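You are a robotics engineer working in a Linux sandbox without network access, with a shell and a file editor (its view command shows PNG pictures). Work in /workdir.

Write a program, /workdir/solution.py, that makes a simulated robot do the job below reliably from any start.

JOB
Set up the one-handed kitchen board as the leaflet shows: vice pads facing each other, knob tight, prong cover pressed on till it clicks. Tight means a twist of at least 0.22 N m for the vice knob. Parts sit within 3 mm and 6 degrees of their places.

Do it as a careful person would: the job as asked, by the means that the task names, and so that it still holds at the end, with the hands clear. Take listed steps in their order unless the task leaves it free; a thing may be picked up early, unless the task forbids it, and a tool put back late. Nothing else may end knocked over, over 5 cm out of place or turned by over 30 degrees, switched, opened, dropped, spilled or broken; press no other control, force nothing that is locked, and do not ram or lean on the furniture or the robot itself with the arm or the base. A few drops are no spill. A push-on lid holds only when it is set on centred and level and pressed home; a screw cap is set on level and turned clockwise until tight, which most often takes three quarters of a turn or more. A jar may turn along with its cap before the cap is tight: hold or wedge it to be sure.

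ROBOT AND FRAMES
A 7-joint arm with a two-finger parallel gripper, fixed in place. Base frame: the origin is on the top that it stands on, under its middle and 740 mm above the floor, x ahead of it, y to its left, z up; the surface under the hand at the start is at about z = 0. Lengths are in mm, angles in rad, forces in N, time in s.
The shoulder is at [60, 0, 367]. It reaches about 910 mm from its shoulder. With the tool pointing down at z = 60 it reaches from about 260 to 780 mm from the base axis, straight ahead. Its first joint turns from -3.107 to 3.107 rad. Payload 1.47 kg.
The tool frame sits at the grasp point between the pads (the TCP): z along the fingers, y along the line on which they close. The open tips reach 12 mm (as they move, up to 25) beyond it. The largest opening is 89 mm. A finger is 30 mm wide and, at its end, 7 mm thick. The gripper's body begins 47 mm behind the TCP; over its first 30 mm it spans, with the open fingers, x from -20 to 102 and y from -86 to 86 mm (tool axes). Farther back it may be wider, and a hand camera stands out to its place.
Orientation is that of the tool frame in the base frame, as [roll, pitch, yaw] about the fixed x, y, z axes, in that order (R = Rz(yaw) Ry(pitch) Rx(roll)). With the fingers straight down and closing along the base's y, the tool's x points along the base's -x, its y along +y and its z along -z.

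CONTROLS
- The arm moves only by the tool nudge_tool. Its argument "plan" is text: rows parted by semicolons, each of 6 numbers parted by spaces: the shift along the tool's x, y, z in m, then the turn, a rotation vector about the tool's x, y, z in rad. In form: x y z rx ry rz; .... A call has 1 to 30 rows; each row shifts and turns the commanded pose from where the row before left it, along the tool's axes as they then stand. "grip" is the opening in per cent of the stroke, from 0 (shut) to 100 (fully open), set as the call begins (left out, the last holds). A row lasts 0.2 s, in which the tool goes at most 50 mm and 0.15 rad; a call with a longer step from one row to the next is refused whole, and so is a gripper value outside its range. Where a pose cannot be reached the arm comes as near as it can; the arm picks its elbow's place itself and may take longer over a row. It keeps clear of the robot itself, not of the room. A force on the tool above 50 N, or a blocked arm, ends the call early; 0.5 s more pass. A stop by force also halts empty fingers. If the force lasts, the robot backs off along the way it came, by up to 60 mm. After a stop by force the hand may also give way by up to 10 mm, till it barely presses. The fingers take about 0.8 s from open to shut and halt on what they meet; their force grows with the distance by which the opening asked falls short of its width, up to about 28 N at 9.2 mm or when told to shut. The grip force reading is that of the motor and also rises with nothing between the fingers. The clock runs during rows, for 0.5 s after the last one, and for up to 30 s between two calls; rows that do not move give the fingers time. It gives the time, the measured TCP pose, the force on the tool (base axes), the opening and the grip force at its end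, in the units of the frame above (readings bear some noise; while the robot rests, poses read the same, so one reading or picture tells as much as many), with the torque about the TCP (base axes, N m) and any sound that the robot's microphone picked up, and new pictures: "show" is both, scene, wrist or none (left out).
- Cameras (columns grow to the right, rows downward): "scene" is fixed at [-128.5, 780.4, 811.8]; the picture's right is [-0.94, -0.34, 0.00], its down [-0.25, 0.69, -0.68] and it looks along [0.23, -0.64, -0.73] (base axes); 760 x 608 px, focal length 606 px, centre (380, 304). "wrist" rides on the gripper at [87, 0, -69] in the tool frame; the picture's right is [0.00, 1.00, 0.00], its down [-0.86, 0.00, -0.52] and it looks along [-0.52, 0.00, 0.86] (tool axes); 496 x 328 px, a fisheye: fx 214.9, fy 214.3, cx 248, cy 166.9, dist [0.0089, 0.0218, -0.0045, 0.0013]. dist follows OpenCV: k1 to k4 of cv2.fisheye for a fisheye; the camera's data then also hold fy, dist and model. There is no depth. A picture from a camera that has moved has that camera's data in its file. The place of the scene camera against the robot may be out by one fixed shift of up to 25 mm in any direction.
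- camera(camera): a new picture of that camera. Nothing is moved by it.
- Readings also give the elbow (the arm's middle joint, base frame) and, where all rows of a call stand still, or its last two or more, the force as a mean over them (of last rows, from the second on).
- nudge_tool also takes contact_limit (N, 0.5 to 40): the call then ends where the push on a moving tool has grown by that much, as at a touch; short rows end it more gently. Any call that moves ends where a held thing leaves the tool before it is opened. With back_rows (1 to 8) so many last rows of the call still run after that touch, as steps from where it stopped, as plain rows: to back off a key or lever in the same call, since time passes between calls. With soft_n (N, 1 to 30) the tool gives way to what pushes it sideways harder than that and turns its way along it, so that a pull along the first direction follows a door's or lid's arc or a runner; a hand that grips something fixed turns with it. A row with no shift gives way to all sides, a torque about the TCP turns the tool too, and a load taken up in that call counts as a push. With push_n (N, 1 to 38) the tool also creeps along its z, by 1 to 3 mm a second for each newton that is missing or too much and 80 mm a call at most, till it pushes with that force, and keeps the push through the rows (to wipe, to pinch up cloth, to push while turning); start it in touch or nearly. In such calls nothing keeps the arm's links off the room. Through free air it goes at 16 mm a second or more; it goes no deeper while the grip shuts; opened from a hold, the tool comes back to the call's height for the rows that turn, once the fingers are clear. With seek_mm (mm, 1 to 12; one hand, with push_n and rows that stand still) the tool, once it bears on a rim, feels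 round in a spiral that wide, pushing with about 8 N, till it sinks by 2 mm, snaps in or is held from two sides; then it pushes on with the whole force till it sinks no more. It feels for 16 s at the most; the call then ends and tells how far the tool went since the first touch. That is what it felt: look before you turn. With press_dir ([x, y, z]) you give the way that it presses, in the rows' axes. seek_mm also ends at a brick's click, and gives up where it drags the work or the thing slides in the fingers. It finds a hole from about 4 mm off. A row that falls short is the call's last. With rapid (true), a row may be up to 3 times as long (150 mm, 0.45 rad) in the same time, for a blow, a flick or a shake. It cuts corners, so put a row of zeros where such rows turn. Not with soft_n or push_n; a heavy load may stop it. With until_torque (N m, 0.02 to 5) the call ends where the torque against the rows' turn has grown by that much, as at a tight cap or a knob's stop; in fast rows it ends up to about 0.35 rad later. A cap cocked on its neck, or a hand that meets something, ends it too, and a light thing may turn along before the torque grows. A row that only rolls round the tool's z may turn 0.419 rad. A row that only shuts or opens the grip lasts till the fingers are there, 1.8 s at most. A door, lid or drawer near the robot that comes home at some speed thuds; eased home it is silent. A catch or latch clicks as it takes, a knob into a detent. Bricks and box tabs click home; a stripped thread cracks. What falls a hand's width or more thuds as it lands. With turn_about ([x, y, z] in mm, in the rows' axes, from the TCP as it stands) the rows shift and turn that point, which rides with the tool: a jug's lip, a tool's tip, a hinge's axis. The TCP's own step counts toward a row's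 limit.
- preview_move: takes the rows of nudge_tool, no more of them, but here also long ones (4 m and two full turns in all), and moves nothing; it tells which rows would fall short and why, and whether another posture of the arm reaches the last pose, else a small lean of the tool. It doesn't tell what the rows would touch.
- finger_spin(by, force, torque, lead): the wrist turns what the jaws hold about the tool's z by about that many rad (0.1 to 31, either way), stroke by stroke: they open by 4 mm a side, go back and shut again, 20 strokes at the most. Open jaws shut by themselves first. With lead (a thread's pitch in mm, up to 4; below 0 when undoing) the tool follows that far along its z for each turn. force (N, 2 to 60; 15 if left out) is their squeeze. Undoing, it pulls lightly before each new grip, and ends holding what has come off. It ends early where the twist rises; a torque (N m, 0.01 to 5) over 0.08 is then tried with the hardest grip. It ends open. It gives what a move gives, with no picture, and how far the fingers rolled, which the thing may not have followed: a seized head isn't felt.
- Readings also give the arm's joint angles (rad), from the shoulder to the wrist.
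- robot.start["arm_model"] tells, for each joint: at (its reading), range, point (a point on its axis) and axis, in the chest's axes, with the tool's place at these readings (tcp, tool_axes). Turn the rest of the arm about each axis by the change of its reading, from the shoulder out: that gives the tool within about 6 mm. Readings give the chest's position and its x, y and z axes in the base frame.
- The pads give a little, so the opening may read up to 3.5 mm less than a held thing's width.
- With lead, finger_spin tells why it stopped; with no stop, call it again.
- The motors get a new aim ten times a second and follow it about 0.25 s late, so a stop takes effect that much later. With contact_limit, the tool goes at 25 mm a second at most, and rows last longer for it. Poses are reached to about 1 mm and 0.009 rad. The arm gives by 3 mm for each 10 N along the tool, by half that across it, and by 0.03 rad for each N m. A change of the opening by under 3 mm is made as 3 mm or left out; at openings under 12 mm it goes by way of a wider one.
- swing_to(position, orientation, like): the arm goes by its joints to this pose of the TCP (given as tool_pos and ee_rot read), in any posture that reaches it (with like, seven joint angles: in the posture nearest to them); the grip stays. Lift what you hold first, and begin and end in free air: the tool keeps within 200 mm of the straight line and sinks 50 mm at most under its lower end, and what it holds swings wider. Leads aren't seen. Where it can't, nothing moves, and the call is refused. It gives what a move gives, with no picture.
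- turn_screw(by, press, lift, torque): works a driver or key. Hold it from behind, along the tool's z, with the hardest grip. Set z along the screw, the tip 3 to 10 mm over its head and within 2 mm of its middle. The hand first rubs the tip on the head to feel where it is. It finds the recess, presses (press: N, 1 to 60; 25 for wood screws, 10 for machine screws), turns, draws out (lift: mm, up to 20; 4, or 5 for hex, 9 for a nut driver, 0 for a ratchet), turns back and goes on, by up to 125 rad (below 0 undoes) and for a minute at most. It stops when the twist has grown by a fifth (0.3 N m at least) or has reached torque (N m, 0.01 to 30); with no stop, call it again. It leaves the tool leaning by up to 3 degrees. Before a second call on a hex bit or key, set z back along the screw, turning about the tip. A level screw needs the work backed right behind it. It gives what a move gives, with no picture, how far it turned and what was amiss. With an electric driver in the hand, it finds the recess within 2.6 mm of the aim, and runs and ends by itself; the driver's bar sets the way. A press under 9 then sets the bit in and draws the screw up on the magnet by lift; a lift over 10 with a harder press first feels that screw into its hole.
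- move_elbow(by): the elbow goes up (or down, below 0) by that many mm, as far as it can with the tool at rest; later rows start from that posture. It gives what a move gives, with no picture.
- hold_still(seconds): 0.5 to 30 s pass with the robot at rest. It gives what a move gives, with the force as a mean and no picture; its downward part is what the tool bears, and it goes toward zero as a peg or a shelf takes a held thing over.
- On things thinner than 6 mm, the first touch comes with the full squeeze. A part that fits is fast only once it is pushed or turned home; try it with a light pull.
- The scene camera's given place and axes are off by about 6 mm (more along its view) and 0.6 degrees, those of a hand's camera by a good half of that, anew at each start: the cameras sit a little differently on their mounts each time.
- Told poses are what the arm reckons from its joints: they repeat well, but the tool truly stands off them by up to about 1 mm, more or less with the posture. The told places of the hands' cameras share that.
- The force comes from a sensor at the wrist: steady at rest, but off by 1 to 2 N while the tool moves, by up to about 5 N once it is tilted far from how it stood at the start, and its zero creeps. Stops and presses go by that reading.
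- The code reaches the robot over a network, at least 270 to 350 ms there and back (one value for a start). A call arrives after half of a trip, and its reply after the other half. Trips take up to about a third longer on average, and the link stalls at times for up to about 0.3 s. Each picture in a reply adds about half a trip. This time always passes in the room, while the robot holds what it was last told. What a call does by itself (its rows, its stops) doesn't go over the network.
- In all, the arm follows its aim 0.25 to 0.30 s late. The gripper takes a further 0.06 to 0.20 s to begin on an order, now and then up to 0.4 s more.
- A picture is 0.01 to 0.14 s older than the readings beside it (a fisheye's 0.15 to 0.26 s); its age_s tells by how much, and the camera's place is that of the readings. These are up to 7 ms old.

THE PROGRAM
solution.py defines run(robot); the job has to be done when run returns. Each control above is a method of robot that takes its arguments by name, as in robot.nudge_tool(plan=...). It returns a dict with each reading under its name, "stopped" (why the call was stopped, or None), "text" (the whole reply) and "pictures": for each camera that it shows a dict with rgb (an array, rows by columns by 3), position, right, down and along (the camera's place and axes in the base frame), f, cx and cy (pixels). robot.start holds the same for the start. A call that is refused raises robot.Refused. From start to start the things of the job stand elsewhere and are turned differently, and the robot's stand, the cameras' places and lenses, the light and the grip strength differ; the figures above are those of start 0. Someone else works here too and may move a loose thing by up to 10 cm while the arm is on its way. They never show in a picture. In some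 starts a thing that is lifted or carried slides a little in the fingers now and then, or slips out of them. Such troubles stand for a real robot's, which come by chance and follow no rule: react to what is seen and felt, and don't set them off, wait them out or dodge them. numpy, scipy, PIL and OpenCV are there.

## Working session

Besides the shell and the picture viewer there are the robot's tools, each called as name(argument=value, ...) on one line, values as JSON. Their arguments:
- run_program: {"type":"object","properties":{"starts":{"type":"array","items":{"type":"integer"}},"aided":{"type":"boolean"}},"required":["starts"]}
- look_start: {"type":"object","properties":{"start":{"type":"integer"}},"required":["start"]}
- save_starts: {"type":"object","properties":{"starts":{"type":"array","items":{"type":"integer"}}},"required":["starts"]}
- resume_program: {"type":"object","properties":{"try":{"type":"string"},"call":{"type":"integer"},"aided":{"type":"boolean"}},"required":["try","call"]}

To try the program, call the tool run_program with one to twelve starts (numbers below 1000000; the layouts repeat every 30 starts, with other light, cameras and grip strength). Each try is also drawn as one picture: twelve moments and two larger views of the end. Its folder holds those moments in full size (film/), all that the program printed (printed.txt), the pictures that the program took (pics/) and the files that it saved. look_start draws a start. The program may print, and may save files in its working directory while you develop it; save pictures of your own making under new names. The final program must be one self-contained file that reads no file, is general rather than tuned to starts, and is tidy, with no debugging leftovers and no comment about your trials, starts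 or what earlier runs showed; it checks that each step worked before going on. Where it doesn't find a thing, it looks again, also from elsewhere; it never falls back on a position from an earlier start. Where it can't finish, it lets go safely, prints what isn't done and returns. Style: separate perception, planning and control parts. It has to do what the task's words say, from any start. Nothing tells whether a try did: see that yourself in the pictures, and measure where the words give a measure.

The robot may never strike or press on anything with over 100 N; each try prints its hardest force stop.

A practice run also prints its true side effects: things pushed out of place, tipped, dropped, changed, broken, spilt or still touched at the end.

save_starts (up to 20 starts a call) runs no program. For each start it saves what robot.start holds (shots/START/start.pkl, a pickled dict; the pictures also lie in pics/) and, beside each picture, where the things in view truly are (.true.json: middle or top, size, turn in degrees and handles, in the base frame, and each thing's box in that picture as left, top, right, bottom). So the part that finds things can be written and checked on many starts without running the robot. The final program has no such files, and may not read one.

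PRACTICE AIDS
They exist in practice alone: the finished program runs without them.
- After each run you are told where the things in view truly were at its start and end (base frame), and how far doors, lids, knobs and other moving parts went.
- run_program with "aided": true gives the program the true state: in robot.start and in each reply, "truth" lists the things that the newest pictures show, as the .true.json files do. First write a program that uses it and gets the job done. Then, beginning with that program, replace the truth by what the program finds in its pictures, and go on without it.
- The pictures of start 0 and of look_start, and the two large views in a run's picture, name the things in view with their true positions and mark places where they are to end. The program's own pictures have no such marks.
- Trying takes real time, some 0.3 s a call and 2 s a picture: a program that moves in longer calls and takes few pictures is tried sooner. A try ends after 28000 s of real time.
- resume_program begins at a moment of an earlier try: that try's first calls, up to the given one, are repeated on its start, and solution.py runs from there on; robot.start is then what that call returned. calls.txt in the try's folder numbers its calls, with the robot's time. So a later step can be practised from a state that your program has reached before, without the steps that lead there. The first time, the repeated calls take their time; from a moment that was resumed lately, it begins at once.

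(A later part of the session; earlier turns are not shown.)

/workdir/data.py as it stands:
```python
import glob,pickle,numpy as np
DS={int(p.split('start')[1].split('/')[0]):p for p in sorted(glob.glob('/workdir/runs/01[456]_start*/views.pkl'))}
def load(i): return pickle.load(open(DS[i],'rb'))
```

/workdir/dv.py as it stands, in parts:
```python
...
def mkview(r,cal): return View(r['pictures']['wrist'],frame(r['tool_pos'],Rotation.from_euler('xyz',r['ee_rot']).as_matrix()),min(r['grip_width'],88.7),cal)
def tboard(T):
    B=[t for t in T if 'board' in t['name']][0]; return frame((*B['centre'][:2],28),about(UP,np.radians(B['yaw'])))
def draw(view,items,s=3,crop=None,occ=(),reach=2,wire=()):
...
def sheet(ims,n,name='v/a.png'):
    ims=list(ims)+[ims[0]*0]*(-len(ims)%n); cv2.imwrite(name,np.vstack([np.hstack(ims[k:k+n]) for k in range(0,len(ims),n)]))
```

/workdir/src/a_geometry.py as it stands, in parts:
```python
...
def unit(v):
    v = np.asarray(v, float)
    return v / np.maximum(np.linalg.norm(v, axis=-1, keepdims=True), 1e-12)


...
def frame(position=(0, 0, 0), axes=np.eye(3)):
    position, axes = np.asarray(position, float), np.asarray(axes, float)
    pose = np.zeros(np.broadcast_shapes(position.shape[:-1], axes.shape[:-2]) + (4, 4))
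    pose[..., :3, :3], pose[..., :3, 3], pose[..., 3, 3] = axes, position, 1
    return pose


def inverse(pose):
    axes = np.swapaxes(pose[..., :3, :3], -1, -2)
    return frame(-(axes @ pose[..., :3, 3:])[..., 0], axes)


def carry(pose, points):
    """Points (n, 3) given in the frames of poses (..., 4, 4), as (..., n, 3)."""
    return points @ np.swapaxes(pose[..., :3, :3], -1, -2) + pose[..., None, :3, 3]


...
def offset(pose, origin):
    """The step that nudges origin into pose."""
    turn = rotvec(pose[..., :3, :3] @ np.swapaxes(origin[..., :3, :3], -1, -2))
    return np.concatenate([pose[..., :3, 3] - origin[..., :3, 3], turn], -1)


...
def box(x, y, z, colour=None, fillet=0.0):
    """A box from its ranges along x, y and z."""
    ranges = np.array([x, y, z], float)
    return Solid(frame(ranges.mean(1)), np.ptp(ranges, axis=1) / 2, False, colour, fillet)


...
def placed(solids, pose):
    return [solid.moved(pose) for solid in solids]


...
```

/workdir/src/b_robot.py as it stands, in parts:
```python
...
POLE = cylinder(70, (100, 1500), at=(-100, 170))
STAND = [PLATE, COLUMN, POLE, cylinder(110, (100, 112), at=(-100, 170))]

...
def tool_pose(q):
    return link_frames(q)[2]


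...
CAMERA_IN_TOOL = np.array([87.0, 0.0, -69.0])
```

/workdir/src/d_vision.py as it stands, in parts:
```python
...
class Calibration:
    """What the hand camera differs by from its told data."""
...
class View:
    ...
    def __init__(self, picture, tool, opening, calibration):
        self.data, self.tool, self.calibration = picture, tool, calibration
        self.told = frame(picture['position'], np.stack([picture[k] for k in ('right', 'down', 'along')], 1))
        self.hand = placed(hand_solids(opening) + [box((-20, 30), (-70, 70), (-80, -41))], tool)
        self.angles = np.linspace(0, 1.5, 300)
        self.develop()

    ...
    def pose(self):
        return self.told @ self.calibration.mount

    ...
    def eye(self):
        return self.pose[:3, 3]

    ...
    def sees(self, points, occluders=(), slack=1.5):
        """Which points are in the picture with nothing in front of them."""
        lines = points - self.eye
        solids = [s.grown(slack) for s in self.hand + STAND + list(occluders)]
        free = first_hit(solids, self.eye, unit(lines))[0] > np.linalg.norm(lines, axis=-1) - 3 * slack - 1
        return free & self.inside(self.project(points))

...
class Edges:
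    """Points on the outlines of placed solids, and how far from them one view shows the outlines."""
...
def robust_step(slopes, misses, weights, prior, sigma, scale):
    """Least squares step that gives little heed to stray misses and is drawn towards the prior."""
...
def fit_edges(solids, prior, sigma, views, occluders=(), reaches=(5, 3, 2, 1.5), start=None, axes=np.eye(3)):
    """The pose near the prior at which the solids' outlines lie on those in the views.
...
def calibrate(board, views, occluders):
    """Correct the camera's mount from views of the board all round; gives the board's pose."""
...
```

View /workdir/v/a.png

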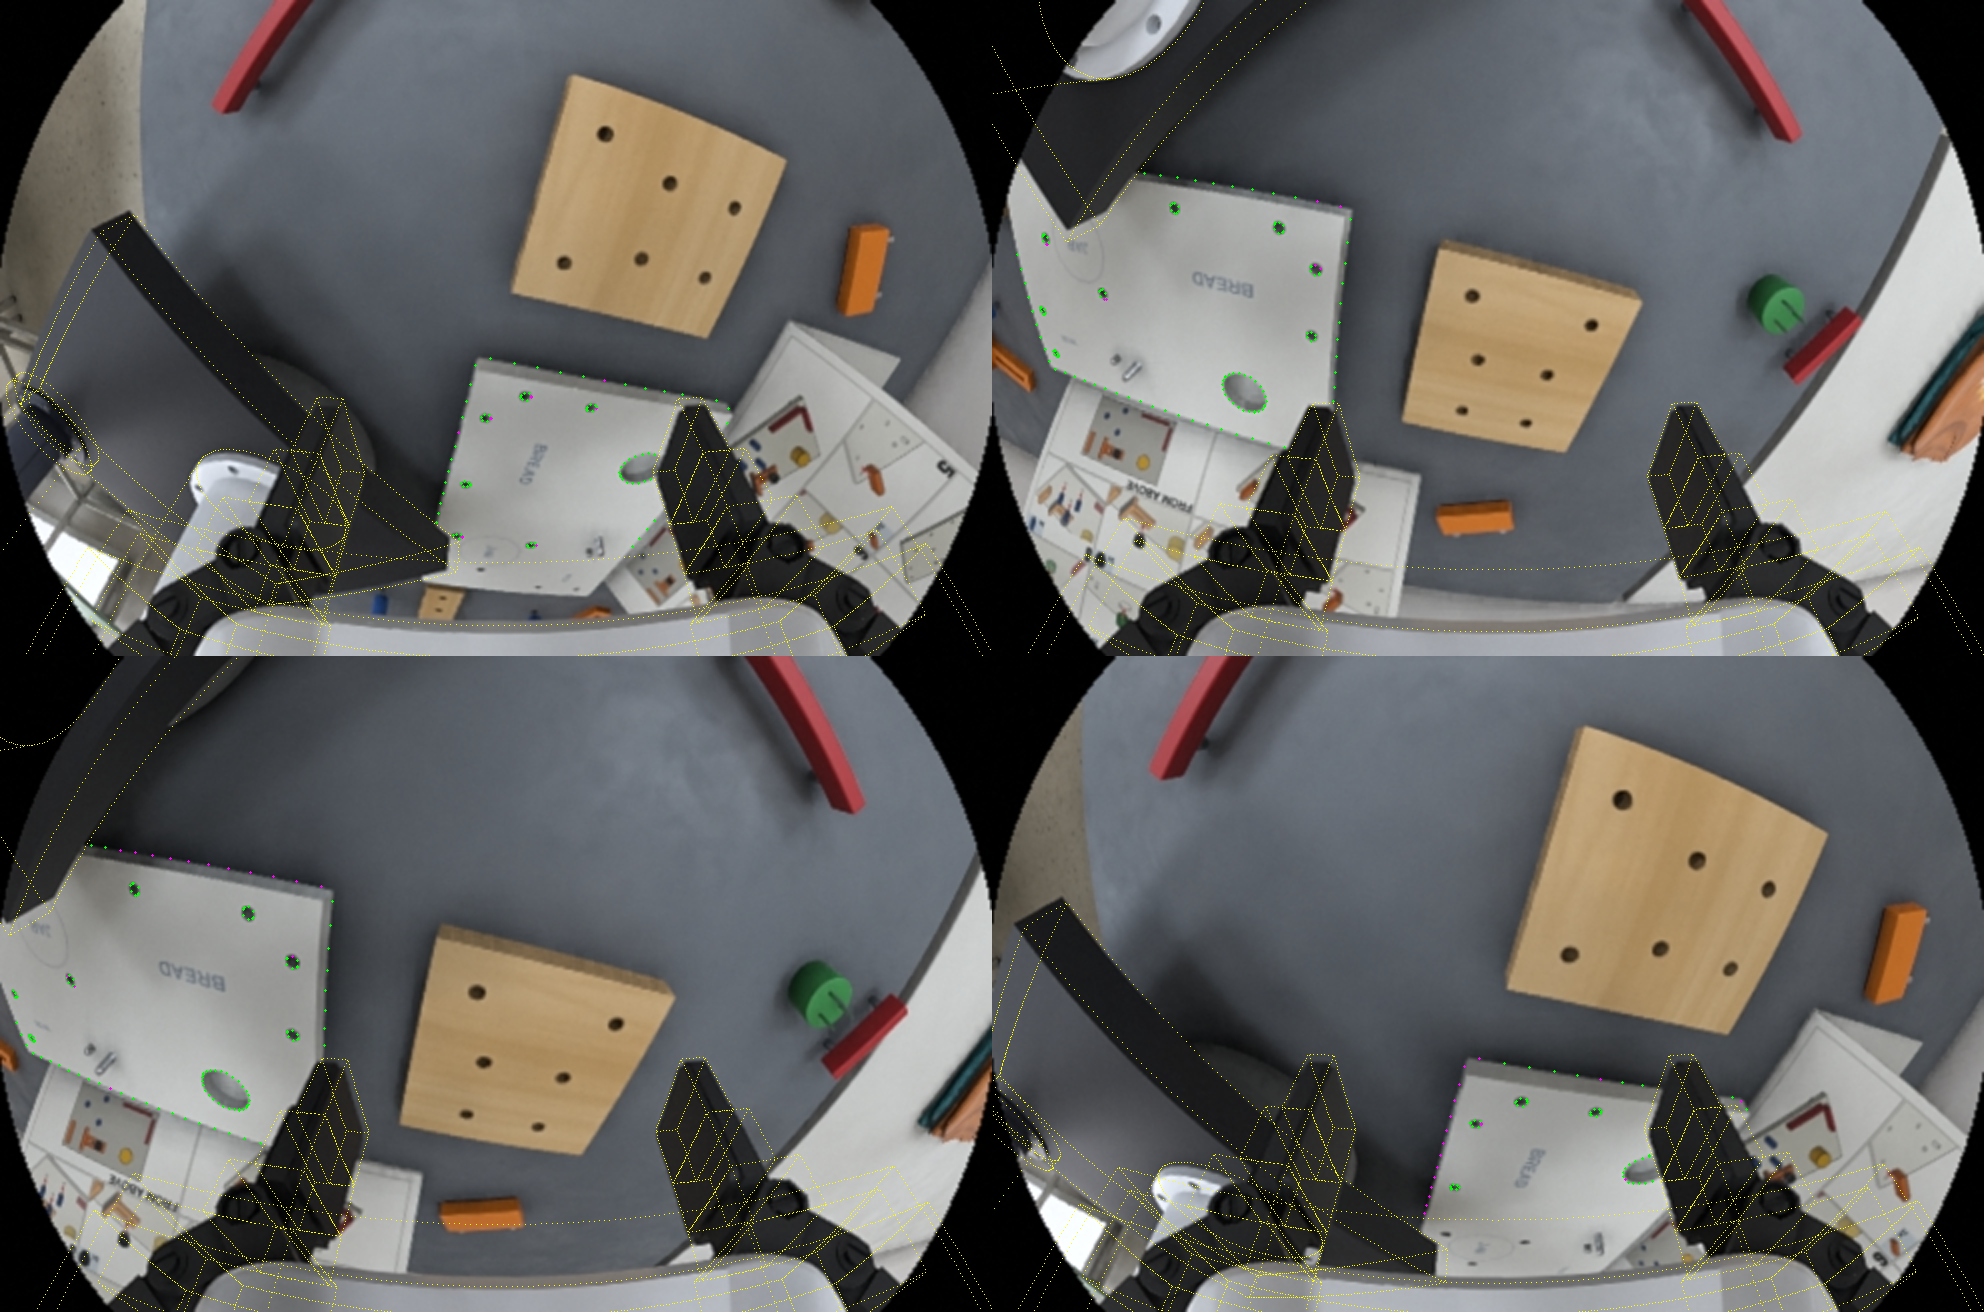

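```bash
cd /workdir && sed -i 's/box((-20, 30), (-70, 70), (-80, -41))/box((-20, 25), (-70, 70), (-80, -44))/' src/d_vision.py && sed -i 's/STAND = \[PLATE, COLUMN, POLE, /STAND = [PLATE, COLUMN, POLE, cylinder(240, (0, 70)), /' src/b_robot.py && cat > t1.py <<'E'
from dv import *
import copy
H=[];F=[];S=[]
def tips(p): return [box((-p[2],p[2]),s*np.array([p[1],p[1]+p[3]]),(p[0]-16,p[0]),'black') for s in (-1,1)]
for i in sorted(DS):
    V,T=load(i); cal=Calibration(); vs=[mkview(r,cal) for r in V if r['tag']=='board']; sv=[mkview(r,cal) for r in V if r['tag']=='survey']
    B0=tboard(T); sv=[v for v in sv if v.sees(B0[:3,3])]
    B,q=calibrate(B0,vs+sv,[])
    # holes: offsets in board frame, from the side facing away from the camera and all round
    row=[]
    for m in BOARD_MARKS[1:]:
        A=[];y=[];w=[]
        for v in vs:
            e=Edges(placed(BOARD_MARKS,B),v,[],1.5); P=carry(inverse(B),e.points); d=P-m.pose[:3,3]; k=np.linalg.norm(d,axis=1)<m.half[0]+1
            g=e.gradients[k]@B[:3,:3]; A.append(np.c_[g[:,:2],(g*unit(d[k])).sum(1),g[:,2]]); y.append(e.misses[k]); w.append(e.weights[k])
        row.append(robust_step(np.vstack(A),np.concatenate(y),np.concatenate(w),np.zeros(4),np.array([5,5,5,.5]),.4))
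    H.append(row)
    f=[]
    for v in vs:
        u=copy.copy(v); u.hand=[]
        P,qq=fit_edges(tips([12.1,44.4,15,7]),v.tool,[3,3,3,1e-4,1e-4,.02],[u],reaches=(4,2,1.5),axes=v.tool[:3,:3])
        f.append(offset(inverse(v.tool)@P,np.eye(4)))
    F.append(np.median(f,0)*[1,1,1,100,100,100]); print(i,(offset(B,B0)*[1,1,1,100,100,100]).round(2),F[-1].round(2),(np.std(f,0)*[1,1,1,100,100,100]).round(2))
    if i in (3,12): S.append(draw(u,[placed(tips([12.1,44.4,15,7]),P)],8,(carry(v.tool,np.array([[0,46,5.]]))[0],330)))
print(np.c_[[m.pose[:2,3] for m in BOARD_MARKS[1:]],np.mean(H,0),np.std(H,0)].round(2)); print(np.mean(F,0),np.std(F,0)); sheet(S,2)
E
python t1.py
```

```text
0 [ 0.36 -0.02 -0.21 -0.07  0.01  0.11] [ 0.38  0.1  -1.83  0.    0.   -0.12] [0.83 0.76 0.22 0.   0.   0.53]
2 [-0.23 -0.1   0.84  0.17 -0.18  0.32] [ 0.48  0.17 -3.18  0.    0.   -0.29] [0.78 0.53 0.95 0.   0.   1.88]
3 [-0.81 -0.25  0.08 -0.05 -0.29 -0.05] [ 0.93  0.01 -2.04  0.    0.    0.07] [0.52 0.44 0.24 0.   0.   0.24]
4 [-0.1   0.43 -0.02 -0.08 -0.2   0.01] [ 0.52  0.04 -1.8   0.    0.    0.02] [0.57 0.65 0.32 0.   0.   0.39]
5 [ 0.64  0.9  -0.46 -0.1  -0.13  0.45] [ 0.74  0.06 -1.76  0.    0.   -0.39] [0.71 0.75 0.06 0.   0.   0.09]
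6 [ 0.17 -1.03  0.61 -0.22 -0.04  0.24] [ 0.54  0.02 -2.37  0.    0.   -0.22] [0.78 0.82 0.09 0.   0.   0.12]
9 [-0.21 -0.96 -0.29 -0.14 -0.04  0.1 ] [ 0.51  0.25 -1.52 -0.    0.   -0.1 ] [0.66 0.58 0.12 0.   0.   0.2 ]
10 [-0.53  1.02 -0.65 -0.    0.06  0.11] [ 0.68  0.16 -1.33  0.    0.   -0.15] [0.79 0.83 0.18 0.   0.   0.41]
12 [ 0.91  1.03  0.06 -0.19 -0.18  0.16] [ 0.82  0.23 -2.34 -0.    0.   -0.33] [0.66 0.61 0.13 0.   0.   0.38]
13 [-0.88 -0.81 -0.51 -0.02 -0.13 -0.02] [ 0.76  0.37 -1.   -0.    0.    0.1 ] [0.68 0.68 0.28 0.   0.   0.31]
16 [ 0.97 -0.86  0.15 -0.07 -0.16 -0.02] [ 0.54  0.05 -2.22  0.    0.    0.05] [0.79 0.87 0.24 0.   0.   0.21]
17 [-0.22  1.   -0.31 -0.13 -0.14  0.13] [ 0.53  0.08 -1.54 -0.    0.   -0.2 ] [0.64 0.69 0.14 0.   0.   0.15]
18 [-0.4   0.45 -0.41 -0.26 -0.01  0.06] [ 0.77  0.17 -1.48  0.    0.   -0.3 ] [0.51 0.56 0.32 0.   0.   0.48]
19 [-1.27 -0.89 -0.59 -0.16 -0.23 -0.03] [ 0.58  0.04 -1.72  0.    0.    0.15] [0.35 0.49 0.1  0.   0.   0.17]
20 [-1.49  0.33  0.13 -0.03 -0.1   0.1 ] [ 0.71  0.41 -2.23 -0.    0.    0.16] [0.91 0.61 0.58 0.   0.   0.55]
21 [-1.04  0.03  0.37  0.06 -0.07 -0.06] [ 0.07  0.6  -2.24 -0.    0.    0.04] [1.03 0.61 1.31 0.   0.   0.4 ]
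22 [-0.14 -1.33 -0.37 -0.11 -0.16 -0.04] [ 0.81  0.25 -1.43 -0.    0.   -0.02] [0.81 0.83 0.18 0.   0.   0.19]
29 [-0.35 -0.67 -1.27  0.1   0.03  0.41] [ 0.54  0.41 -0.76  0.    0.   -0.08] [0.79 0.84 0.3  0.   0.   0.36]
[[-127.5   -94.      0.48    0.18    0.14    0.09    0.11    0.09    0.09    0.07]
 [ -43.5   -94.      0.42    0.31    0.07    0.08    0.07    0.09    0.09    0.09]
 [-155.    -70.     -0.11   -0.84    0.12    0.06    0.16    0.1     0.09    0.09]
 [-155.    -18.     -0.09   -0.85    0.07    0.02    0.1     0.11    0.07    0.06]
 [ 150.     86.     -0.26    0.15    0.24   -0.      0.15    0.09    0.18    0.05]
 [ 150.     34.     -0.11    0.2     0.19   -0.02    0.12    0.08    0.13    0.08]
 [  47.    -86.     -0.05   -0.54    0.14    0.13    0.05    0.07    0.13    0.1 ]
 [  47.     -6.     -0.12   -0.98    0.14    0.05    0.04    0.04    0.12    0.07]
 [ 116.    -46.     -0.08   -0.72    0.15    0.07    0.05    0.06    0.08    0.07]
 [ -95.     55.      0.01    0.19   -0.15   -0.11    0.06    0.06    0.03    0.07]]
[ 0.607  0.19  -1.823  0.     0.    -0.09 ] [0.192 0.162 0.55  0.    0.    0.166]
```

View /workdir/v/a.png

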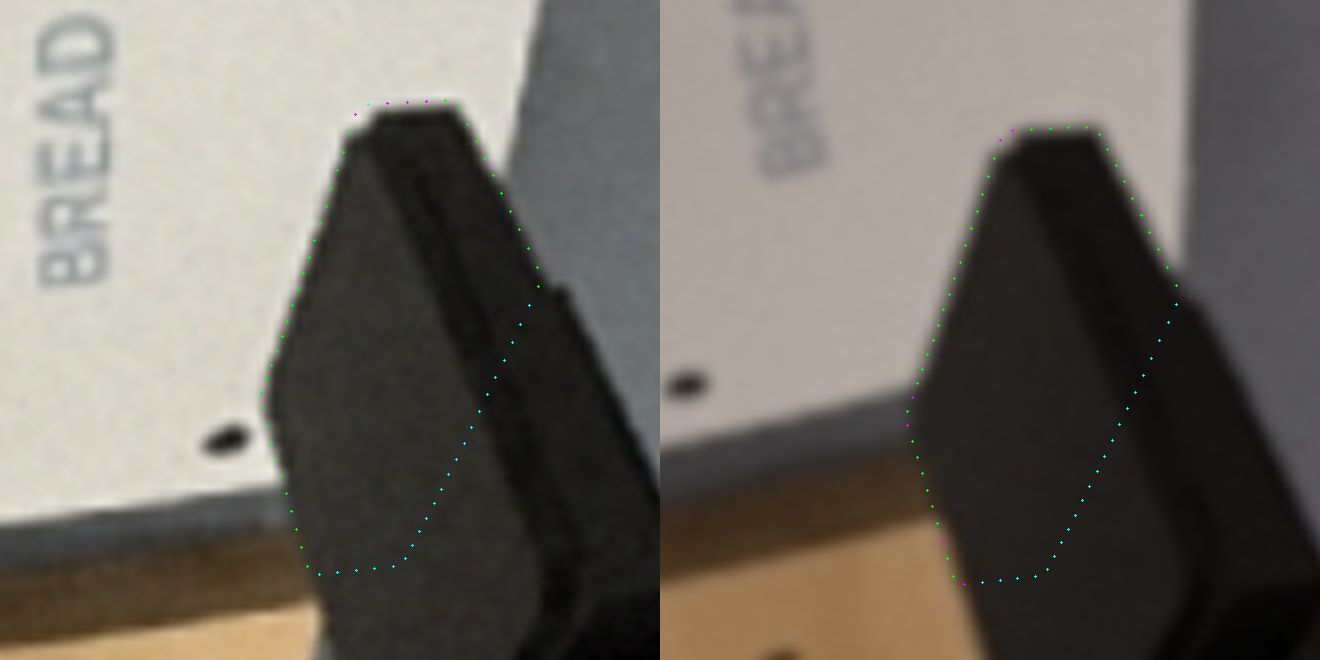

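```bash
cd /workdir && cat > t1.py <<'E'
from dv import *
for i in (3,12,19):
    V,T=load(i); cal=Calibration()
    for r in V[4:]:
        v=mkview(r,cal); M=inverse(v.tool)@v.told; d=v.told[:3,3]-carry(v.tool,CAMERA_IN_TOOL[None])[0]
        g=v.grey; print(i,r['tag'][0],M[:3,3].round(2),M[:3,2].round(4),'world',d.round(2),'fk',offset(tool_pose(r['joint angles']),v.tool)[:3].round(1), 'px',(g[195:215,325:360]<.2).sum()) if i<19 else 0
E
python t1.py
```

```text
3 s [ 86.21   0.46 -69.48] [-0.516 -0.001  0.857] world [-0.95  0.42  0.07] fk [ 0.1 -0.2  0.7] px 83
3 s [ 86.8    0.86 -69.05] [-0.517 -0.001  0.856] world [-0.87  0.12 -0.05] fk [-0.1 -0.1  0. ] px 75
3 s [ 87.01   0.84 -69.13] [-0.518 -0.002  0.856] world [-0.7   0.46  0.13] fk [ 0.3 -0.1 -0.8] px 69
3 b [ 87.     0.63 -69.  ] [-0.517 -0.002  0.856] world [-0.62  0.09  0.  ] fk [ 0.3 -0.  -0.1] px 82
3 b [ 85.9    0.12 -69.  ] [-0.516 -0.     0.857] world [-1.1  0.   0. ] fk [-0.   0.  -0.2] px 683
3 b [ 86.5   -0.75 -69.  ] [-0.518  0.001  0.855] world [-0.79 -0.44  0.  ] fk [ 0.2 -0.6 -0.4] px 140
3 b [ 87.58  -0.21 -69.1 ] [-0.519 -0.     0.855] world [-0.59 -0.18  0.1 ] fk [-0.2 -0.  -0.4] px 84
3 b [ 87.27  -0.39 -69.2 ] [-0.519 -0.     0.855] world [-0.29 -0.38  0.2 ] fk [0.4 0.4 0.2] px 75
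3 b [ 86.73  -0.74 -69.38] [-0.517  0.001  0.856] world [-0.76 -0.21  0.37] fk [-0.1  0.2 -0.2] px 76
3 b [ 85.8   -0.06 -69.57] [-0.515 -0.     0.857] world [-1.18  0.19  0.57] fk [0.2 0.1 0.1] px 69
3 b [ 86.91   0.75 -69.27] [-0.516 -0.     0.857] world [-0.73  0.2   0.27] fk [-0.4 -0.  -0.5] px 67
12 s [ 86.94  -0.72 -69.1 ] [-0.517 -0.     0.856] world [0.35 0.64 0.06] fk [ 0.1 -0.1  0.2] px 140
12 s [ 87.06  -0.7  -69.03] [-0.517 -0.     0.856] world [0.45 0.54 0.06] fk [ 0.2 -0.1  0.2] px 154
12 s [ 87.15  -0.83 -68.74] [-0.516  0.001  0.857] world [ 0.16  0.85 -0.14] fk [ 0.2 -0.3  0.4] px 204
12 s [ 87.19  -0.73 -68.83] [-0.516  0.001  0.857] world [ 0.16  0.75 -0.04] fk [ 0.2 -0.3  0.4] px 228
12 s [ 87.18  -0.02 -68.82] [-0.517  0.002  0.856] world [ 0.14  0.2  -0.06] fk [-0.3 -0.1 -0.4] px 128
12 s [ 87.12  -0.02 -68.74] [-0.516  0.002  0.856] world [ 0.14  0.2  -0.16] fk [-0.   0.3  0.6] px 130
12 s [ 86.89   0.8  -69.23] [-0.517  0.001  0.856] world [ 0.81 -0.15  0.14] fk [ 0.1 -0.  -1. ] px 134
12 b [ 85.84   0.44 -68.97] [-0.517 -0.     0.856] world [ 0.81  0.94 -0.03] fk [ 0.1 -0.  -0.4] px 139
12 b [ 86.79  -0.84 -69.28] [-0.516  0.     0.856] world [0.62 0.6  0.27] fk [ 0.   0.2 -0.3] px 658
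12 b [ 87.54   0.2  -69.27] [-0.516  0.001  0.857] world [0.56 0.11 0.27] fk [ 0.1 -0.2 -0.1] px 150
12 b [ 87.07   0.56 -69.1 ] [-0.518  0.003  0.855] world [0.43 0.36 0.1 ] fk [ 0.1 -0.   0. ] px 128
12 b [ 86.57   0.74 -68.9 ] [-0.518  0.001  0.855] world [ 0.86  0.05 -0.1 ] fk [-0.2  0.1 -0.3] px 172
12 b [ 87.37  -0.07 -69.27] [-0.517  0.002  0.856] world [0.27 0.26 0.27] fk [ 0.1 -0.  -0. ] px 221
12 b [ 86.56  -0.59 -69.1 ] [-0.517 -0.001  0.856] world [0.29 0.68 0.1 ] fk [0.5 0.1 0.1] px 320
12 b [ 85.86  -0.07 -69.1 ] [-0.517 -0.     0.856] world [1.04 0.48 0.1 ] fk [-0.  -0.1 -0.2] px 123
```

```bash
cd /workdir && cat > t1.py <<'E'
from dv import *
Ms=np.array([inverse(v.tool)@v.told for i in DS for v in [mkview(r,Calibration()) for r in load(i)[0]]])
M0=frame(Ms[:,:3,3].mean(0),Rotation.from_matrix(Ms[:,:3,:3]).mean().as_matrix()); print(M0.round(4).tolist(),offset(Ms,M0).std(0)*[1,1,1,1000,1000,1000])
for mode in 'ABC':
    E=[];S=[]
    for i in sorted(DS):
        if i==29: continue
        V,T=load(i); cal=Calibration(); al=[mkview(r,cal) for r in V]
        for v in al:
            if mode=='B': v.told=v.tool@M0
            if mode=='C': v.told=frame(v.tool[:3,3],v.told[:3,:3]@M0[:3,:3].T)@M0
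        B0=tboard(T); vs=[v for v,r in zip(al,V) if r['tag']=='board']; sv=[v for v,r in zip(al,V) if r['tag']!='board' and v.sees(B0[:3,3])]
        B,q=calibrate(B0,vs+sv,[])
        S.append(np.std([offset(fit_edges(BOARD_MARKS,B,[5,5,.01,1e-4,1e-4,.05],[v],reaches=(2,1.5))[0],B)[[0,1,5]] for v in vs],0)*[1,1,1000]); E.append(offset(B,B0)*[1,1,1,1000,1000,1000])
    print(mode,'scatter',np.mean(S,0),'err rms',np.sqrt(np.mean(np.square(E),0)),'mean',np.mean(E,0))
E
python t1.py
```

```text
[[0.0003, -0.8559, -0.5171, 86.6376], [1.0, 0.0003, 0.0001, -0.0172], [0.0001, -0.5171, 0.8559, -69.1071], [0.0, 0.0, 0.0, 1.0]] [0.655 0.697 0.32  1.023 1.007 0.94 ]
A scatter [0.152 0.129 0.688] err rms [0.739 0.783 0.422 1.289 1.471 1.658] mean [-0.251 -0.063 -0.093 -0.814 -1.165  0.933]
B scatter [0.158 0.159 0.825] err rms [0.514 0.367 0.412 0.942 1.32  1.339] mean [-0.406 -0.021 -0.086 -0.49  -1.15   0.814]
C scatter [0.125 0.113 0.676] err rms [0.493 0.396 0.356 1.234 1.537 1.305] mean [-0.386 -0.078  0.052 -0.74  -1.264  0.677]
```

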